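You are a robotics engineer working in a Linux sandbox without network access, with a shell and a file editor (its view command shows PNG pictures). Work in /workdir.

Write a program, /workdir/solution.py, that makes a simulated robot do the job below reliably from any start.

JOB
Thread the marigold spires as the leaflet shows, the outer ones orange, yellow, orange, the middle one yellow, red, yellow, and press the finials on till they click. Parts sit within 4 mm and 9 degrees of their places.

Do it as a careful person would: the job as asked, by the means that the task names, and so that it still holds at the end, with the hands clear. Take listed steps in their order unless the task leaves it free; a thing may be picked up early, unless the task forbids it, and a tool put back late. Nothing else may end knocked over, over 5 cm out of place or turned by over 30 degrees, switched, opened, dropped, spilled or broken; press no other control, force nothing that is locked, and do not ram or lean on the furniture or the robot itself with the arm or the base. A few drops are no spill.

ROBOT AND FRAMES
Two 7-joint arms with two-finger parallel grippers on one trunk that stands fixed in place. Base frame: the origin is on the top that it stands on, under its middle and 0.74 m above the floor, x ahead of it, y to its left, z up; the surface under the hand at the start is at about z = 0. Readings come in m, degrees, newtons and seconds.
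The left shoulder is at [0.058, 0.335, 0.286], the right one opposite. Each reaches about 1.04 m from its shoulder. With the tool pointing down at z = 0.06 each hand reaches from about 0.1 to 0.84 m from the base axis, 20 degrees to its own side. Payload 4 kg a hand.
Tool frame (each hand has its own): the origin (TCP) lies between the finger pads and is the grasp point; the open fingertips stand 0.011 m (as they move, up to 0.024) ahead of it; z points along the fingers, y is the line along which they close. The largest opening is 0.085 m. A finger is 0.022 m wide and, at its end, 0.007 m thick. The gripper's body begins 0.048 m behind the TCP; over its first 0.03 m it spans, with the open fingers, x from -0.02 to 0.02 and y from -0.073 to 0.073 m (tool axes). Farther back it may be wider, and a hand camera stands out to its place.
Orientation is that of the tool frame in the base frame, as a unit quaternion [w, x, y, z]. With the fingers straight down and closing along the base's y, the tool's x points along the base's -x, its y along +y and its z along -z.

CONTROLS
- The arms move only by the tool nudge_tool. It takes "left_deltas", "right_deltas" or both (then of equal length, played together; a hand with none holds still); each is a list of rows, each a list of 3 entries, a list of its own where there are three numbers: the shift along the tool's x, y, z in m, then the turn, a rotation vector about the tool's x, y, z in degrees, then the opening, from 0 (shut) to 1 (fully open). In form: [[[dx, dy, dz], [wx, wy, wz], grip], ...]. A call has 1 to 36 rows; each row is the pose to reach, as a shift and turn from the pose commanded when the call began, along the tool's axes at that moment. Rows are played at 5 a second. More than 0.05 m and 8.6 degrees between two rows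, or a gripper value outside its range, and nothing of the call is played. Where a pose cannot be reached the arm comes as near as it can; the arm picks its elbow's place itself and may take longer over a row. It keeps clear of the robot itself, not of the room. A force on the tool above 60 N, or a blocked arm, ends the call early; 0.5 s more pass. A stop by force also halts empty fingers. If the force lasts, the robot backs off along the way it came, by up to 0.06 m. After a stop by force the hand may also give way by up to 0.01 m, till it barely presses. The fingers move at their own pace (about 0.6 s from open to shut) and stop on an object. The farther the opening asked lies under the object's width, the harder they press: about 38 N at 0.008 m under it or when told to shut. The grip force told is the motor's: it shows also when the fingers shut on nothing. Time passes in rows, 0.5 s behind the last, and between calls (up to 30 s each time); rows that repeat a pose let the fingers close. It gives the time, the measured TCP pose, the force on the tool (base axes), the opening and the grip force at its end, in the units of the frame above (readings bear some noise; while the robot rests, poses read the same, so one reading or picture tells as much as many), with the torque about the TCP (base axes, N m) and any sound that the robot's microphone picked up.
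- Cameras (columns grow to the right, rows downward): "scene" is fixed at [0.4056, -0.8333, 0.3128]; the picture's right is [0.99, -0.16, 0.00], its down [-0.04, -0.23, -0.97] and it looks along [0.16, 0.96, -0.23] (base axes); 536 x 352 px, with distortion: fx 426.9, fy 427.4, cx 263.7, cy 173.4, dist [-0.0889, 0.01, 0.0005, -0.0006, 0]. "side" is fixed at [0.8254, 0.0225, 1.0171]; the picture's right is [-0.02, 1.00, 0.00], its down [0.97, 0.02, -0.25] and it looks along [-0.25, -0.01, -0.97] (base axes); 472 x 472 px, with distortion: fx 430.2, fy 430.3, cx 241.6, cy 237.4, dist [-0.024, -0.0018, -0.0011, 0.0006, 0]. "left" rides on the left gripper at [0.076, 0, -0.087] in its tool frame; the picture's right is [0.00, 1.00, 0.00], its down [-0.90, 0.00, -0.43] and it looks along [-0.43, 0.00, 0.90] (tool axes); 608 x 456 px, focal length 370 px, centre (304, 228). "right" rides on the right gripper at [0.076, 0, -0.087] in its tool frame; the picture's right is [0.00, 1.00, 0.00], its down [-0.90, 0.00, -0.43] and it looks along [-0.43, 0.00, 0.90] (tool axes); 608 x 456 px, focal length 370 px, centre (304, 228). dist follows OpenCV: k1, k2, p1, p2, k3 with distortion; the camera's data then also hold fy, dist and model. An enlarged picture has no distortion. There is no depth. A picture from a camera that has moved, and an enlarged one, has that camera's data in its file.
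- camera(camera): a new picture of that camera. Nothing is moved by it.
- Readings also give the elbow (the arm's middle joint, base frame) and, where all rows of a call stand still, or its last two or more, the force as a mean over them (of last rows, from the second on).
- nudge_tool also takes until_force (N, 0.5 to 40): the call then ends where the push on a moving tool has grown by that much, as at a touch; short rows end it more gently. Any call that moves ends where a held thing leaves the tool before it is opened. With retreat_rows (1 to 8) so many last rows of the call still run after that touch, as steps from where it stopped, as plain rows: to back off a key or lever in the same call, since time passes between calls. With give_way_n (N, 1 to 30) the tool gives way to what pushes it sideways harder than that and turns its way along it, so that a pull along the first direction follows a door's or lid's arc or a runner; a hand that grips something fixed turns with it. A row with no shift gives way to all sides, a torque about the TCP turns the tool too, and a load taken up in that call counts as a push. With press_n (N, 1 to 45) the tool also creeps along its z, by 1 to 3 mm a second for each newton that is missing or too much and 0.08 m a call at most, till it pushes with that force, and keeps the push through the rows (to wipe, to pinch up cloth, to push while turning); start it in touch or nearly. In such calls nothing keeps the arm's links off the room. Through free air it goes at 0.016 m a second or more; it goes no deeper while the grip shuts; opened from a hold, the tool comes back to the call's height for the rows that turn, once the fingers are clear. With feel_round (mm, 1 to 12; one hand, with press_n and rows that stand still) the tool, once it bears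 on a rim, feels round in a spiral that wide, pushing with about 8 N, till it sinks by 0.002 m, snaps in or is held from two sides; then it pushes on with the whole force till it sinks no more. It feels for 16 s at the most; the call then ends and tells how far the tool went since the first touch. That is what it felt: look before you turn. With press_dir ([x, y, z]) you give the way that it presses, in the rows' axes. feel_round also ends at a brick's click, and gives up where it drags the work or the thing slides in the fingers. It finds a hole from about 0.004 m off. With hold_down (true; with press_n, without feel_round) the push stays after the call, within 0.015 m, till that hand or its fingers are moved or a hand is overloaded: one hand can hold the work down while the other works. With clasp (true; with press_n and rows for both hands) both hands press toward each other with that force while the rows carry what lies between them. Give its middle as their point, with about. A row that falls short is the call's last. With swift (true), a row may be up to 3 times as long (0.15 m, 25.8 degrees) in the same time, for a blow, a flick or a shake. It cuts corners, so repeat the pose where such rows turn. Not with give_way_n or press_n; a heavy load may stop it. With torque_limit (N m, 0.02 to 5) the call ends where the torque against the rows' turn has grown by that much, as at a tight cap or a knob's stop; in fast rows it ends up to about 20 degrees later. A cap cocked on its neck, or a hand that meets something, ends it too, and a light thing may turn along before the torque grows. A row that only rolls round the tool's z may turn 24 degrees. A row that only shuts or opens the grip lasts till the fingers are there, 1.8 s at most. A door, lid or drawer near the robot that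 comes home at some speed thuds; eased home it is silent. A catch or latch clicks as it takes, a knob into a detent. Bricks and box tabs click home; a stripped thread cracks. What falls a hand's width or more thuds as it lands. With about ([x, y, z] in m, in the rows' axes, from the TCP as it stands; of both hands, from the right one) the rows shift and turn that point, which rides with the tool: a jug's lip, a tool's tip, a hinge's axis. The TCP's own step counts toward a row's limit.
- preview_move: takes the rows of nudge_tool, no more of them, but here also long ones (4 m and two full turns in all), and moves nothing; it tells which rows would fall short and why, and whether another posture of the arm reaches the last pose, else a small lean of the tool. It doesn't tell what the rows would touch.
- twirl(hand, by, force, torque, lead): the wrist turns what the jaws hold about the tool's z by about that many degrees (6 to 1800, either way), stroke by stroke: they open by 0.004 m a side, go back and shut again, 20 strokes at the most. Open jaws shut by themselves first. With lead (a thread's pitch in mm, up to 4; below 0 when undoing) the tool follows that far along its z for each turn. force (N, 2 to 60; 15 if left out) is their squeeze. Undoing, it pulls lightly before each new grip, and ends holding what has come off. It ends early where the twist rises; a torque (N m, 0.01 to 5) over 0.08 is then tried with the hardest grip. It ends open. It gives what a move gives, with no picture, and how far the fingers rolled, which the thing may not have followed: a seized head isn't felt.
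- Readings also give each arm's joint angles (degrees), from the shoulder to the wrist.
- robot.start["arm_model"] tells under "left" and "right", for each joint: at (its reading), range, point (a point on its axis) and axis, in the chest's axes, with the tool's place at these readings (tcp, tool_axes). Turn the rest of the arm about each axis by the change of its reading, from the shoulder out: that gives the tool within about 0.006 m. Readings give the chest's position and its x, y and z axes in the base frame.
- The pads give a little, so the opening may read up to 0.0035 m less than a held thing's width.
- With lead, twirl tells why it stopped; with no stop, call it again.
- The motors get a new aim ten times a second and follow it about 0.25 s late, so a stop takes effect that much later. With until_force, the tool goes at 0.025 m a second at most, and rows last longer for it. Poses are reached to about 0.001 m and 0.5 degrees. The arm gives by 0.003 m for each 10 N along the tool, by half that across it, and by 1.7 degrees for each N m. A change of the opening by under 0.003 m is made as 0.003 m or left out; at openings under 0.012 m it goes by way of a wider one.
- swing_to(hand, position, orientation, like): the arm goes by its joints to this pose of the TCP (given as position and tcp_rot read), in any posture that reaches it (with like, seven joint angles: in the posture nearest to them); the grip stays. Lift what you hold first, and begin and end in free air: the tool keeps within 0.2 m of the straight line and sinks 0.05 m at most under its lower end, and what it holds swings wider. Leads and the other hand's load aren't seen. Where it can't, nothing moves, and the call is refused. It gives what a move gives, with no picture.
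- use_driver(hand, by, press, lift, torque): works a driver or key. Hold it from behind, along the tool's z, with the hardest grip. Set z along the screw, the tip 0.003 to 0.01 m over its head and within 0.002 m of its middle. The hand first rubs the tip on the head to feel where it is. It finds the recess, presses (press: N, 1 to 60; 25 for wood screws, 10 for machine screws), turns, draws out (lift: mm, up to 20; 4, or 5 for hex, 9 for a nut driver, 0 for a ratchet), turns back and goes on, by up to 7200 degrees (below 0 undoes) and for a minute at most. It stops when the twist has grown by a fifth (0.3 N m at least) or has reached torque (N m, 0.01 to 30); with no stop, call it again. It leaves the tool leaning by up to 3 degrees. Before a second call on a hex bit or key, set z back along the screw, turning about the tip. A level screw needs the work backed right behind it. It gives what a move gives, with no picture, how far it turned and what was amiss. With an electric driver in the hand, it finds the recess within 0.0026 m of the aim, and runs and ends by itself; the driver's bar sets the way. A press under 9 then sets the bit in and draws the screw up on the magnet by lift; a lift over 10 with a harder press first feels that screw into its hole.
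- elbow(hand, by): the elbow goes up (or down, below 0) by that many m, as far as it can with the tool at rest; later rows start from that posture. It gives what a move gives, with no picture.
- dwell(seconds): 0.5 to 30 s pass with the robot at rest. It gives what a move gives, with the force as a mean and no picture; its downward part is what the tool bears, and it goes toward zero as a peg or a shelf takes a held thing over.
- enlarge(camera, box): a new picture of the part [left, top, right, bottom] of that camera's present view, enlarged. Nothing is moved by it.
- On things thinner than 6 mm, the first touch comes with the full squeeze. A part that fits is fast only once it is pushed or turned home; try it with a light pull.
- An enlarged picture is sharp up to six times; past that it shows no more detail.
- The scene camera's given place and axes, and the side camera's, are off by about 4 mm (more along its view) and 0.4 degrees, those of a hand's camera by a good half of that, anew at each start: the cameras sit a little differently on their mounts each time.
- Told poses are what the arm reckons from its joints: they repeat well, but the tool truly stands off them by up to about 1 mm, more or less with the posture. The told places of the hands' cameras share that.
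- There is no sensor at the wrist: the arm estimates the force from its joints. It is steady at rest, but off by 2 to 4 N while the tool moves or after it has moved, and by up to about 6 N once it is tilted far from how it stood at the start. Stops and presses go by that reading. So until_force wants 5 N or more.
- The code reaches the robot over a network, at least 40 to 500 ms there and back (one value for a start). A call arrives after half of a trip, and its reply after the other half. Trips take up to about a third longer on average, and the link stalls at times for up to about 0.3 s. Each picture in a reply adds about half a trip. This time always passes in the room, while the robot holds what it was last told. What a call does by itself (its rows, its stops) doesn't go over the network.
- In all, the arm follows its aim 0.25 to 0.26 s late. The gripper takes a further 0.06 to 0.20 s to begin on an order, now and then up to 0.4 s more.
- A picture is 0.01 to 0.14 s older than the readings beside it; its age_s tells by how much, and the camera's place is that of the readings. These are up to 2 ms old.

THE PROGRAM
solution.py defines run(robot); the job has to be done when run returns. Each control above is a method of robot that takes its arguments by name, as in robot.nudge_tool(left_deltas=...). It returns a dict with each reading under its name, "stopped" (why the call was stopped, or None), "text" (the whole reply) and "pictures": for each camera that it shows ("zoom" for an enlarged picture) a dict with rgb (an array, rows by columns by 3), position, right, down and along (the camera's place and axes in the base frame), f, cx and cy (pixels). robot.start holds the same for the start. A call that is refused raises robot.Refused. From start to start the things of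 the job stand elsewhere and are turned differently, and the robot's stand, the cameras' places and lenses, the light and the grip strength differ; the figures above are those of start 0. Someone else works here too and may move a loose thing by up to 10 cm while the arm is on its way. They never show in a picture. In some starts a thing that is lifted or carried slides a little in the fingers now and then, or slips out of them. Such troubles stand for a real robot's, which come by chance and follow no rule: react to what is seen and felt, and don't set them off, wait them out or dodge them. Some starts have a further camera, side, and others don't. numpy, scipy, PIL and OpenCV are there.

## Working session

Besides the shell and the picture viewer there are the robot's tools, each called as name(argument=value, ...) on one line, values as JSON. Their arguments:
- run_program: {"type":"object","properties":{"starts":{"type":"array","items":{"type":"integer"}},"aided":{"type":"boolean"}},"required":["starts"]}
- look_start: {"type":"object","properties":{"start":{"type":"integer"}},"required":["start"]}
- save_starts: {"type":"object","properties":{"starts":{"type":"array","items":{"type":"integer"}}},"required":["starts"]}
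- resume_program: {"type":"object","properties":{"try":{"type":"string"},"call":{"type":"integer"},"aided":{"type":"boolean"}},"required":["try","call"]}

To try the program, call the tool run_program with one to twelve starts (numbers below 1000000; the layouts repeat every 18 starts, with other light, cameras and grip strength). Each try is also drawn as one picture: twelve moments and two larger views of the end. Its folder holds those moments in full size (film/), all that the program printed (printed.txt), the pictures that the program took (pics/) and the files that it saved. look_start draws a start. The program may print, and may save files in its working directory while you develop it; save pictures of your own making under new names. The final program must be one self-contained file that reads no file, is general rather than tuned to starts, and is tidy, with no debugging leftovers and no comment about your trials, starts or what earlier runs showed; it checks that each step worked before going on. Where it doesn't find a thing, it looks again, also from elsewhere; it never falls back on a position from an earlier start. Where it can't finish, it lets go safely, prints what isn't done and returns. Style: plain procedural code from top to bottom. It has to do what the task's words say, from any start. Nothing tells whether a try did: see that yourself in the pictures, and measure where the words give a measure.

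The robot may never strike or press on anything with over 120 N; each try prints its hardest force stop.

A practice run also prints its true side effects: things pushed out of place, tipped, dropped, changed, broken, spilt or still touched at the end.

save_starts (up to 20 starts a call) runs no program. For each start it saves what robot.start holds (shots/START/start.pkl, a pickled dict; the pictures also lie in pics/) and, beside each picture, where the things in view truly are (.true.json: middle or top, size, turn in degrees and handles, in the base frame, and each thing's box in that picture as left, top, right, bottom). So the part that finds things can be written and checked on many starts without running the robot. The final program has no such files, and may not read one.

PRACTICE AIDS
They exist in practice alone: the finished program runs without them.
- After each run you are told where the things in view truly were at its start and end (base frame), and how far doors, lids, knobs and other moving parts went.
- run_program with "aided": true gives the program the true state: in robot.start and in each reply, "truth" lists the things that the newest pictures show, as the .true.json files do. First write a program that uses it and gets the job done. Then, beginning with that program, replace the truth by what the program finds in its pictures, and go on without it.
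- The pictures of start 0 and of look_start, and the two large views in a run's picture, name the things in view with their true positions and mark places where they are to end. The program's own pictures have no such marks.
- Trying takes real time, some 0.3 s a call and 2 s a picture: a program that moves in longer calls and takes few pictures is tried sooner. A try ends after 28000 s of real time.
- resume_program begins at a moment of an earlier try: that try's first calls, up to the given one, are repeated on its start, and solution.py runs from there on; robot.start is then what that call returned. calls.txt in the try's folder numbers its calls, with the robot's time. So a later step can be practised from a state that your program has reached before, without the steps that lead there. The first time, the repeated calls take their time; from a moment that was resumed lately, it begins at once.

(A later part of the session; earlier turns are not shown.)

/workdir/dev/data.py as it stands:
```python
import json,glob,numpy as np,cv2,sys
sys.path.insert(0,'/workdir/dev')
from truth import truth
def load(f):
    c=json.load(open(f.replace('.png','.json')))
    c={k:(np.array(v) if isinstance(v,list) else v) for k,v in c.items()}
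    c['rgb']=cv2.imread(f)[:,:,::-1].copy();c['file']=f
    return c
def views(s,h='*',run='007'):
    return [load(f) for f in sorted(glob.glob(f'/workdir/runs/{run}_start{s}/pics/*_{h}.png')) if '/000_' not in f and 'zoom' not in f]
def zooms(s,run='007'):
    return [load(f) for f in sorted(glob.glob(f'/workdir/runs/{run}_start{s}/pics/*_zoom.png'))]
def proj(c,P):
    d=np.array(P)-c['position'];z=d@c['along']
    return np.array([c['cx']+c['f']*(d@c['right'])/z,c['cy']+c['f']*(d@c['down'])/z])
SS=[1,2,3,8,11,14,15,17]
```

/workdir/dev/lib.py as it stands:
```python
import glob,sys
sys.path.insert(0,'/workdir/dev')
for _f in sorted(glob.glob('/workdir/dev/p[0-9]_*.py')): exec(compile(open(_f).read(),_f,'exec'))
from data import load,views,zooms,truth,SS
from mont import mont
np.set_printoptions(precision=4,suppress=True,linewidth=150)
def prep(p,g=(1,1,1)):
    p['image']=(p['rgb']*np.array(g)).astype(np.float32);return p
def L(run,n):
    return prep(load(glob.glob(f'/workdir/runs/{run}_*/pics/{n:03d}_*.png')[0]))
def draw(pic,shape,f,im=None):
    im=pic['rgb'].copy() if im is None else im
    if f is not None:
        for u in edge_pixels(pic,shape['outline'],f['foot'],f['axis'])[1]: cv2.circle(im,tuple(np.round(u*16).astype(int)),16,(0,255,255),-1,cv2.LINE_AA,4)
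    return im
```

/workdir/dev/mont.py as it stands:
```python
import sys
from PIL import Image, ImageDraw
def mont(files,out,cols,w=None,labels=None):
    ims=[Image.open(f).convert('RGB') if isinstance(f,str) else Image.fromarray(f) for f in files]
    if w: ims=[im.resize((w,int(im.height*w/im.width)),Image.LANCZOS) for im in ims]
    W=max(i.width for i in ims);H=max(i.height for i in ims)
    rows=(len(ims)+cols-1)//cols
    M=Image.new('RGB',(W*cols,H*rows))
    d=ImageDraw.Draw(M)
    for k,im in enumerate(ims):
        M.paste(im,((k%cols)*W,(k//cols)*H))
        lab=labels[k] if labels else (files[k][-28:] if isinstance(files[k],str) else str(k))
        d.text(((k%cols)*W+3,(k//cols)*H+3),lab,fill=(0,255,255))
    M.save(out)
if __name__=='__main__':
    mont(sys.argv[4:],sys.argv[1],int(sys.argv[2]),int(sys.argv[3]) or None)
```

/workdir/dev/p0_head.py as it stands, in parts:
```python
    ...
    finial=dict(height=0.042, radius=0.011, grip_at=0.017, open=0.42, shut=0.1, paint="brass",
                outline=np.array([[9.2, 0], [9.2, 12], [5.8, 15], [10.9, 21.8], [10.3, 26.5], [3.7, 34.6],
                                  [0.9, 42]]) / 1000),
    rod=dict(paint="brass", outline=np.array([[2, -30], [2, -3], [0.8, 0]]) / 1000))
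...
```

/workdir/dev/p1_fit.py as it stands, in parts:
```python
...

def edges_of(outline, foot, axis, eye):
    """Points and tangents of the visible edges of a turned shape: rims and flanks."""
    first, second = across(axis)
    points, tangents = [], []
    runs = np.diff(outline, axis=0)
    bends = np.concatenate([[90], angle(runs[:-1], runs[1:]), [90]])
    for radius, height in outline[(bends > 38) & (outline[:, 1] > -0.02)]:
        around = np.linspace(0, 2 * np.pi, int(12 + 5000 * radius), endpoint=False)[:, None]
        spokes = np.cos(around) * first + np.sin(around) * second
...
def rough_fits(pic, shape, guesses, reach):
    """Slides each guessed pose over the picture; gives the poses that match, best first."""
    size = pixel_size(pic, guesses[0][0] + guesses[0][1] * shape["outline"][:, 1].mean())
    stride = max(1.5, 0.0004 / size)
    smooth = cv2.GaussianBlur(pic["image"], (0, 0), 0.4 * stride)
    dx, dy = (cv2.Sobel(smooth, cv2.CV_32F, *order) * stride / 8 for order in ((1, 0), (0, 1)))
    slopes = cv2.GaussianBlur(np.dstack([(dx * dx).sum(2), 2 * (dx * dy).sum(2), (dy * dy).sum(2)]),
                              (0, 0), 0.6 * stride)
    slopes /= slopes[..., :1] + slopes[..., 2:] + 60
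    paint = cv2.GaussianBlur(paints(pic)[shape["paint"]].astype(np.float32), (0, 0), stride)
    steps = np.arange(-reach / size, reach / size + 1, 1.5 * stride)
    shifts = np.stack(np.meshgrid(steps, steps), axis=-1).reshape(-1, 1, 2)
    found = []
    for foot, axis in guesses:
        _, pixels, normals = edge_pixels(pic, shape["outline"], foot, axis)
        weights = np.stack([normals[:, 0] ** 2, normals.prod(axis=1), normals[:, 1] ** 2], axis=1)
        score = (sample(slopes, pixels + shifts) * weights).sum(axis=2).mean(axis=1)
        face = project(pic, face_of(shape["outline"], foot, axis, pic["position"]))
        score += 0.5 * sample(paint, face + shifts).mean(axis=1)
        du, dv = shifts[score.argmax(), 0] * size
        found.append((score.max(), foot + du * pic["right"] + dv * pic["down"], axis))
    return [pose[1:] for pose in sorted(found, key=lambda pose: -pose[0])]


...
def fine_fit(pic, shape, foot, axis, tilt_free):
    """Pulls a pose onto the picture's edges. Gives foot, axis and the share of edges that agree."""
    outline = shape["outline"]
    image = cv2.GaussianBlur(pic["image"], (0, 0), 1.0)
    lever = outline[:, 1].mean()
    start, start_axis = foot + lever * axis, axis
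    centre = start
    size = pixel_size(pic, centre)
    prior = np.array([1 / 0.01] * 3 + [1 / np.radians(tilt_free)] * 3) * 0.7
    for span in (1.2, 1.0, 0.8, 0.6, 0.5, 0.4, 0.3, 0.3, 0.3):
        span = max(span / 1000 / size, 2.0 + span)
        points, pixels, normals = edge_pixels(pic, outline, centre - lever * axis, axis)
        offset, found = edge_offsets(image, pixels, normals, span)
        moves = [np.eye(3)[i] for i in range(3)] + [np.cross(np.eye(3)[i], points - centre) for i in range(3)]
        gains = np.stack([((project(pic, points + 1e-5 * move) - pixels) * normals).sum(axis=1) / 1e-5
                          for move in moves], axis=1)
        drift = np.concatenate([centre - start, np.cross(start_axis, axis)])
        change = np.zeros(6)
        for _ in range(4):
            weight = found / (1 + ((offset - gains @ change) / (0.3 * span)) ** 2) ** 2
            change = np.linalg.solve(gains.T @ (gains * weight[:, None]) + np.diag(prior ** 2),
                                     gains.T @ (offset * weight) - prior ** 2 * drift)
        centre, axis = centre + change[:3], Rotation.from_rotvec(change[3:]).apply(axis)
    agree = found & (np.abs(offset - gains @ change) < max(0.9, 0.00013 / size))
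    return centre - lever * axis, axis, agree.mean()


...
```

View /workdir/dev/m1.png

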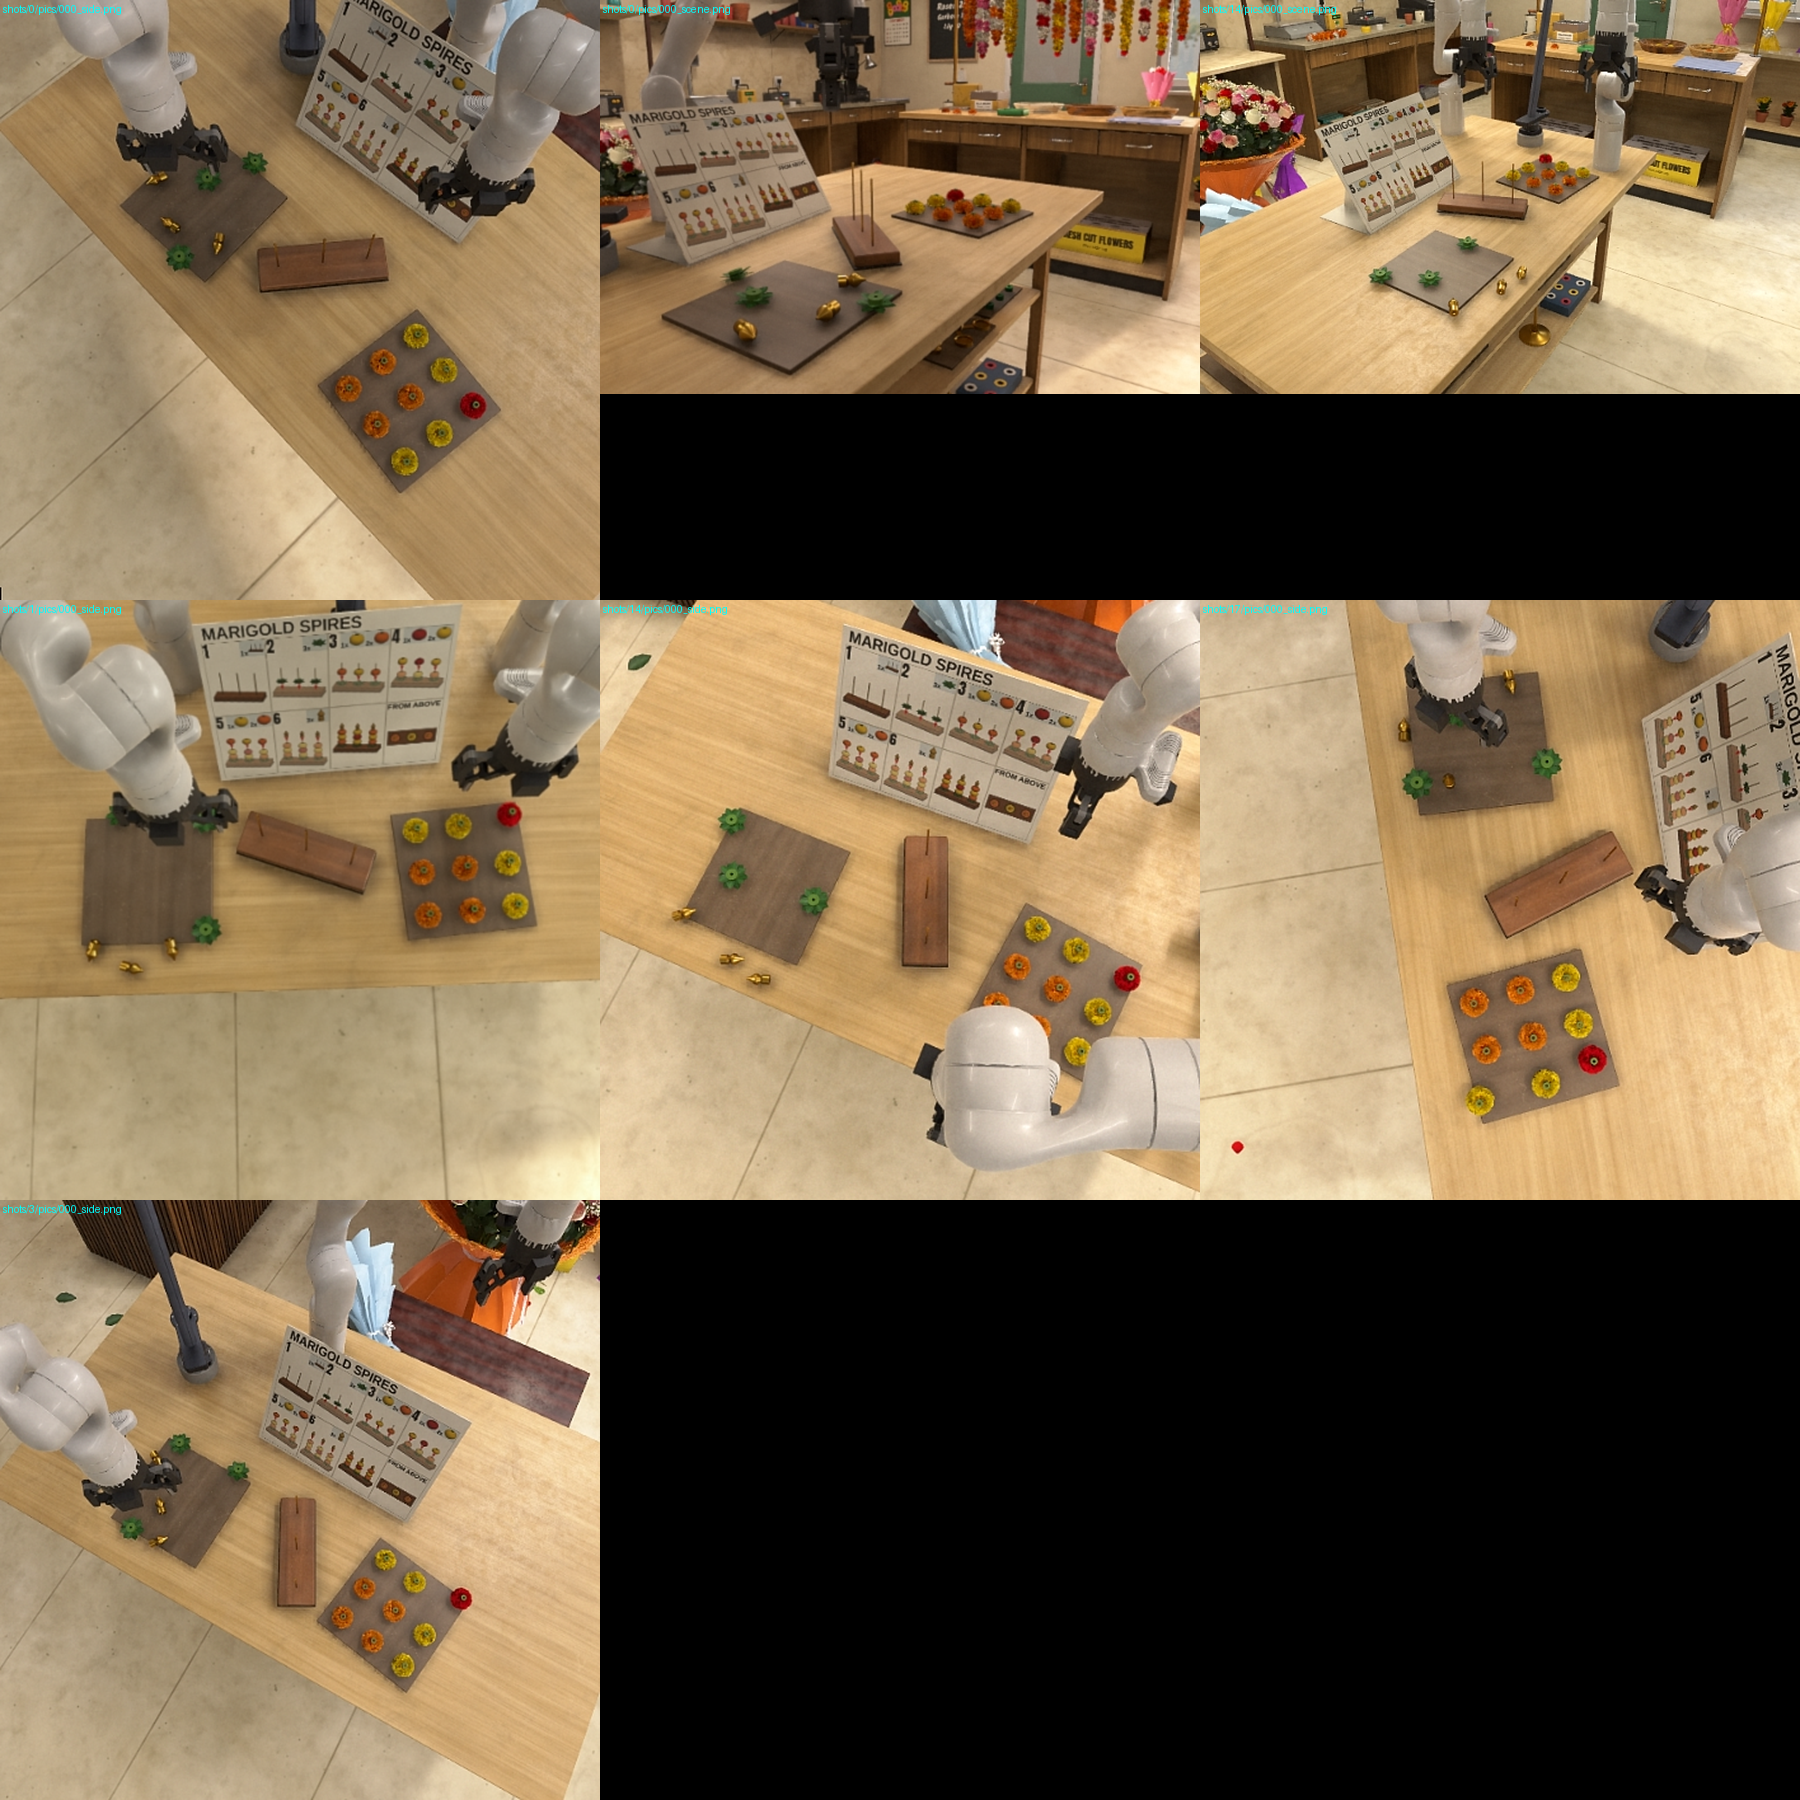

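```bash
cd /workdir; P=runs/005_start0/pics; python3 dev/mont.py dev/m1.png 4 456 runs/003_start0/pics/002_zoom.png runs/003_start0/pics/004_zoom.png runs/003_start0/pics/007_zoom.png runs/003_start0/pics/014_zoom.png $P/005_zoom.png $P/006_zoom.png $P/032_zoom.png $P/033_zoom.png $P/037_zoom.png $P/052_zoom.png $P/056_zoom.png $P/058_zoom.png $P/062_zoom.png $P/064_zoom.png $P/067_zoom.png $P/069_zoom.png; cat dev/cal.py
```

```text
from lib import *
import time
F=SHAPES['finial'];out=[];items=[]
def G(c,hs,ts): return [(np.array(c)-.021*heading(h,t),heading(h,t)) for h in hs for t in ts]
import os
cases=[('003',2,G([.452,-.156,.018],range(0,360,15),[87])),('005',56,G([.452,-.156,.018],range(0,360,15),[87])),('005',58,G([.452,-.156,.018],range(0,360,15),[87])),
('005',62,G([.452,-.156,.118],[-19],[87])),('005',64,G([.487,.048,.191],[0],[0])),('005',91,G([.487,.048,.159],[0],[0])),('006',96,G([.487,.048,.162],[0],[0])),('006',98,G([.487,.048,.162],[0],[0])),('006',101,G([.487,.048,.162],[0],[0]))]
P=[L(r,n) for r,n,g in cases]
for it in range(5):
    fits=[]
    for p,(r,n,g) in zip(P,cases):
        t=time.time()
        a=max([fine_fit(p,F,*x,15) for x in rough_fits(p,F,g,.006)[:3]],key=lambda f:f[2]);fits.append(a)
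        if it in(0,4): print(r,n,a[0]+.021*a[1],a[1],'%.2f %.2fs'%(a[2],time.time()-t))
    # profile update, jointly with the poses
    o=F['outline'];n=o.size;rows=[];rhs=[]
    for k,(p,(foot,axis,_)) in enumerate(zip(P,fits)):
        X,U,N=edge_pixels(p,o,foot,axis);off,ok=edge_offsets(cv2.GaussianBlur(p['image'],(0,0),1),U,N,(.0008 if it<3 else .0004)/pixel_size(p,foot))
        h=(X-foot)@axis;sp=unit(X-foot-h[:,None]*axis);J=np.zeros((len(X),n+6*len(P)))
        d=lambda m:((project(p,X+1e-5*m)-U)*N).sum(1)/1e-5
        for i in range(len(o)):
            w=np.interp(h,o[:,1],np.eye(len(o))[i]);J[:,2*i]=w*d(sp);J[:,2*i+1]=w*d(axis)
        for i in range(3): J[:,n+6*k+i]=d(np.eye(3)[i]);J[:,n+6*k+3+i]=d(np.cross(np.eye(3)[i],X-foot))
        rows.append(J[ok]);rhs.append(off[ok])
    J=np.concatenate(rows);b=np.concatenate(rhs);reg=np.r_[[100.]*n,[30,30,30,3,3,3]*len(P)];reg[1]=reg[n-1]=1e7;x=np.zeros(J.shape[1])
    for _ in range(8):
        w=1/(1+((b-J@x)/1.0)**2)**(2 if _>2 else 1);x=np.linalg.solve(J.T@(J*w[:,None])+np.diag(reg**2),J.T@(b*w))
    F['outline']=o+x[:n].reshape(-1,2);print((F['outline']*1e3).round(2).tolist())
mont([draw(p,F,dict(foot=f[0],axis=f[1])) for p,f in zip(P,fits)][2:8],'/workdir/dev/m1.png',3)
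```

View /workdir/dev/m1.png

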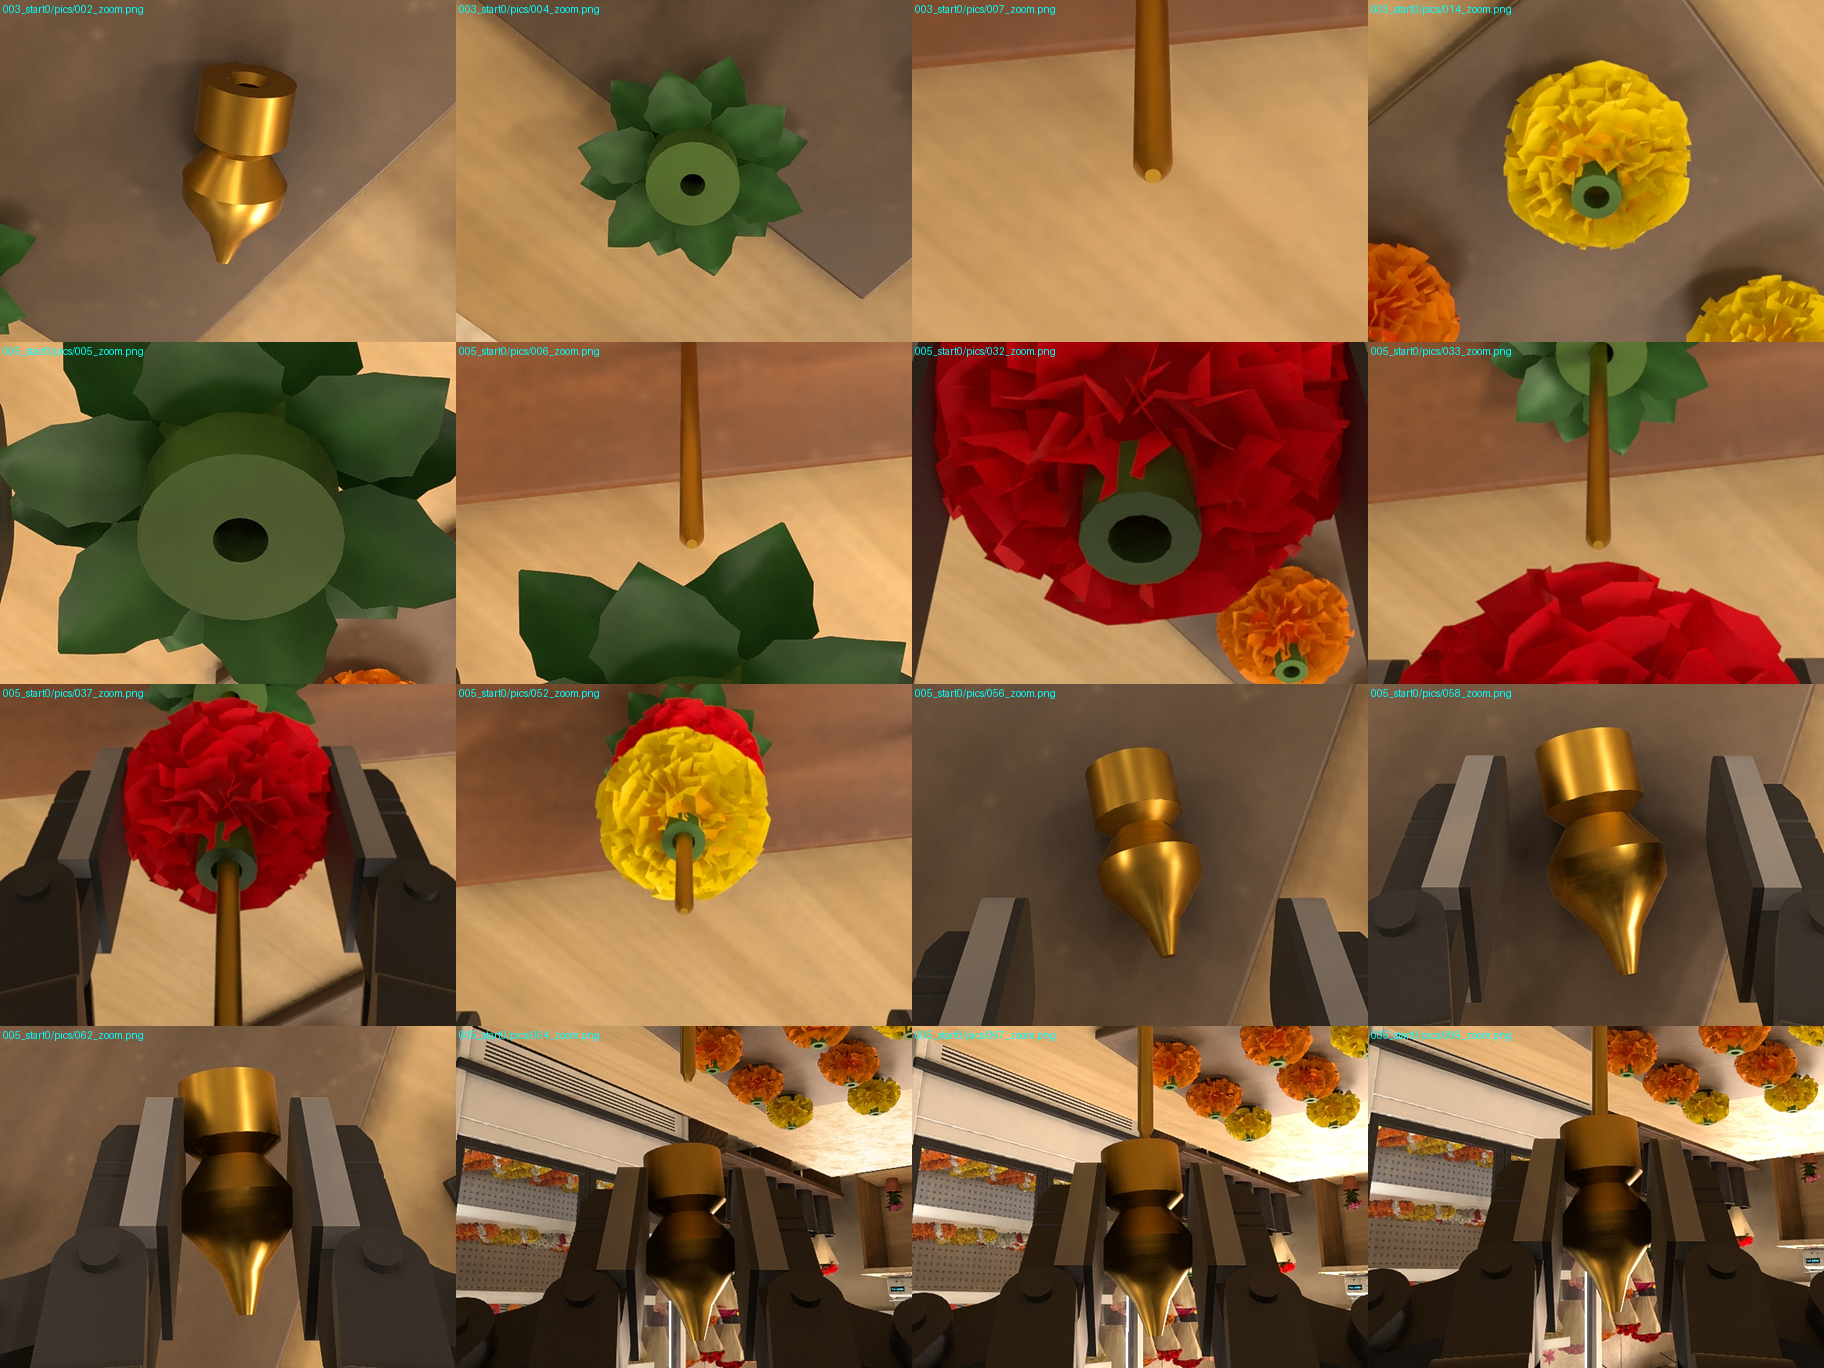

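```bash
cd /workdir; cat > dev/t1.py <<'E'
from lib import *
C=[('003',2),('005',56),('005',58),('005',62),('005',64),('005',67),('003',7),('005',6)]
ims=[]
for r,n in C:
    p=L(r,n);im=cv2.GaussianBlur(p['image'],(0,0),.8)
    s=(im[...,0]-im[...,2])/(im[...,0]+6)
    ims.append(cv2.applyColorMap(np.clip(s*255,0,255).astype(np.uint8),cv2.COLORMAP_TURBO)[...,::-1].copy())
mont(ims,'/workdir/dev/m1.png',4,456)
E
cd dev; python3 t1.py
```

```text
(no output)
```

View /workdir/dev/m1.png

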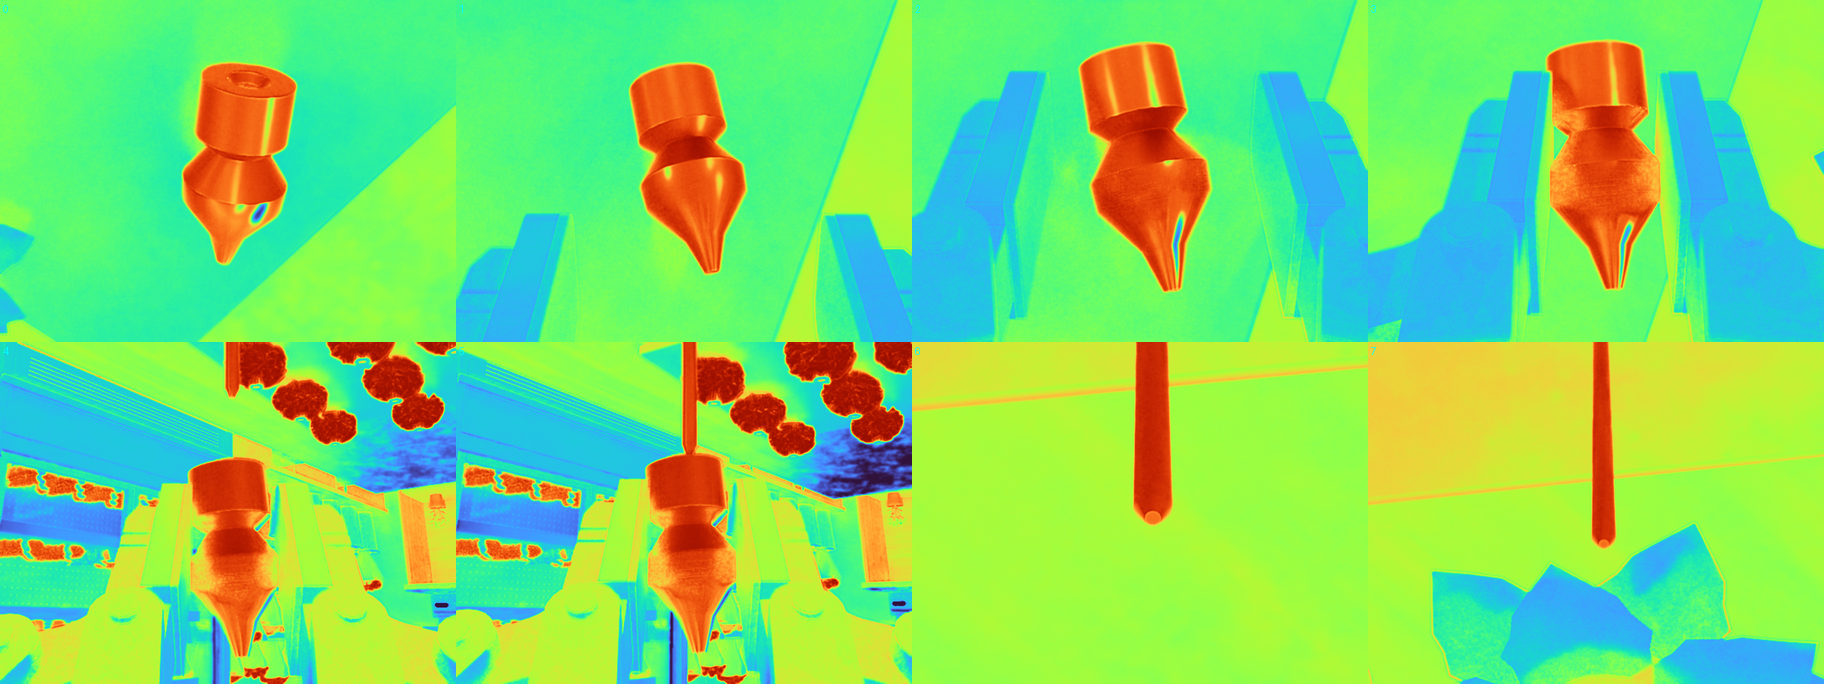

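```bash
cd /workdir/dev; python3 - <<'E'
import re
s=open('p1_fit.py').read()
s=s.replace('''def edges_of(outline''','''def contrast(pic, paint):
    """The picture in channels that show this paint's edges: brass by its saturation, not its gleams."""
    image = cv2.GaussianBlur(pic["image"], (0, 0), 1.0)
    if paint != "brass":
        return 12 * np.sqrt(image + 4)
    return np.dstack([300 * (image[..., 0] - image[..., 2]) / (image[..., 0] + 4), 25 * np.log(image[..., 0] + 15)])


def edges_of(outline''',1)
s=s.replace('smooth = cv2.GaussianBlur(pic["image"], (0, 0), 0.4 * stride)','smooth = cv2.GaussianBlur(contrast(pic, shape["paint"]), (0, 0), 0.4 * stride)')
s=s.replace('image = cv2.GaussianBlur(pic["image"], (0, 0), 1.0)\n    lever','image = contrast(pic, shape["paint"])\n    lever')
open('p1_fit.py','w').write(s)
s=open('p0_head.py').read()
s=s.replace('''[[9.2, 0], [9.2, 12], [5.8, 15], [10.9, 21.8], [10.3, 26.5], [3.7, 34.6],
                                  [0.9, 42]]''','''[[9.5, 0], [9.5, 12], [6, 15], [11, 22], [10.5, 27], [4, 35], [1, 42]]''')
open('p0_head.py','w').write(s)
s=open('cal.py').read()
s=s.replace("cv2.GaussianBlur(p['image'],(0,0),1)","contrast(p,'brass')").replace("[2:8],'/workdir/dev/m1.png',3)","[:6],'/workdir/dev/m1.png',3)")
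open('cal.py','w').write(s)
E
python3 cal.py
```

```text
003 2 [ 0.4522 -0.1557  0.018 ] [ 0.9895 -0.1311  0.0603] 0.69 0.29s
005 56 [ 0.4516 -0.156   0.0176] [ 0.9966 -0.073   0.0376] 0.44 0.29s
005 58 [ 0.4521 -0.1554  0.0176] [ 0.9644 -0.254   0.0733] 0.38 0.29s
005 62 [ 0.4501 -0.1557  0.1165] [ 0.9672 -0.2535  0.0164] 0.59 0.07s
005 64 [0.4864 0.0489 0.1907] [-0.0304  0.0375  0.9988] 0.58 0.07s
005 91 [0.4867 0.0485 0.1593] [-0.1075 -0.0109  0.9942] 0.68 0.07s
006 96 [0.4878 0.0471 0.1624] [0.0008 0.0071 1.    ] 0.70 0.08s
006 98 [0.4874 0.0481 0.1626] [ 0.0029 -0.0013  1.    ] 0.74 0.08s
006 101 [0.4863 0.0486 0.1626] [-0.0006  0.0008  1.    ] 0.67 0.07s
[[9.41, -0.0], [9.44, 12.06], [5.87, 15.04], [10.84, 21.96], [10.43, 27.0], [3.86, 35.07], [1.21, 42.0]]
[[9.36, -0.0], [9.41, 12.04], [5.82, 15.04], [10.79, 21.89], [10.38, 26.99], [3.92, 34.83], [1.05, 42.0]]
[[9.36, -0.0], [9.41, 12.04], [5.83, 15.02], [10.79, 21.88], [10.37, 26.99], [3.94, 34.82], [1.13, 42.0]]
[[9.36, -0.0], [9.4, 12.01], [5.83, 15.01], [10.76, 21.84], [10.38, 26.92], [4.04, 34.69], [1.15, 42.0]]
003 2 [ 0.4521 -0.1562  0.0172] [ 0.984  -0.1762  0.0246] 0.38 0.24s
005 56 [ 0.4517 -0.1561  0.018 ] [ 0.9973 -0.0677  0.0294] 0.49 0.27s
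005 58 [ 0.452  -0.1565  0.0198] [ 0.9989 -0.0248  0.0399] 0.42 0.27s
005 62 [ 0.4503 -0.1557  0.1181] [ 0.9685 -0.2491  0.0044] 0.61 0.07s
005 64 [0.4868 0.0487 0.1907] [-0.028   0.0446  0.9986] 0.58 0.07s
005 91 [0.4862 0.0484 0.1595] [-0.107  -0.0137  0.9942] 0.77 0.06s
006 96 [0.4869 0.0486 0.1628] [ 0.0056 -0.0024  1.    ] 0.71 0.07s
006 98 [0.4858 0.049  0.163 ] [ 0.0051 -0.0009  1.    ] 0.76 0.07s
006 101 [0.4846 0.0475 0.1632] [ 0.0021 -0.0026  1.    ] 0.78 0.08s
[[9.36, -0.0], [9.42, 12.0], [5.82, 14.99], [10.75, 21.81], [10.39, 26.92], [3.65, 35.12], [1.16, 42.0]]
```

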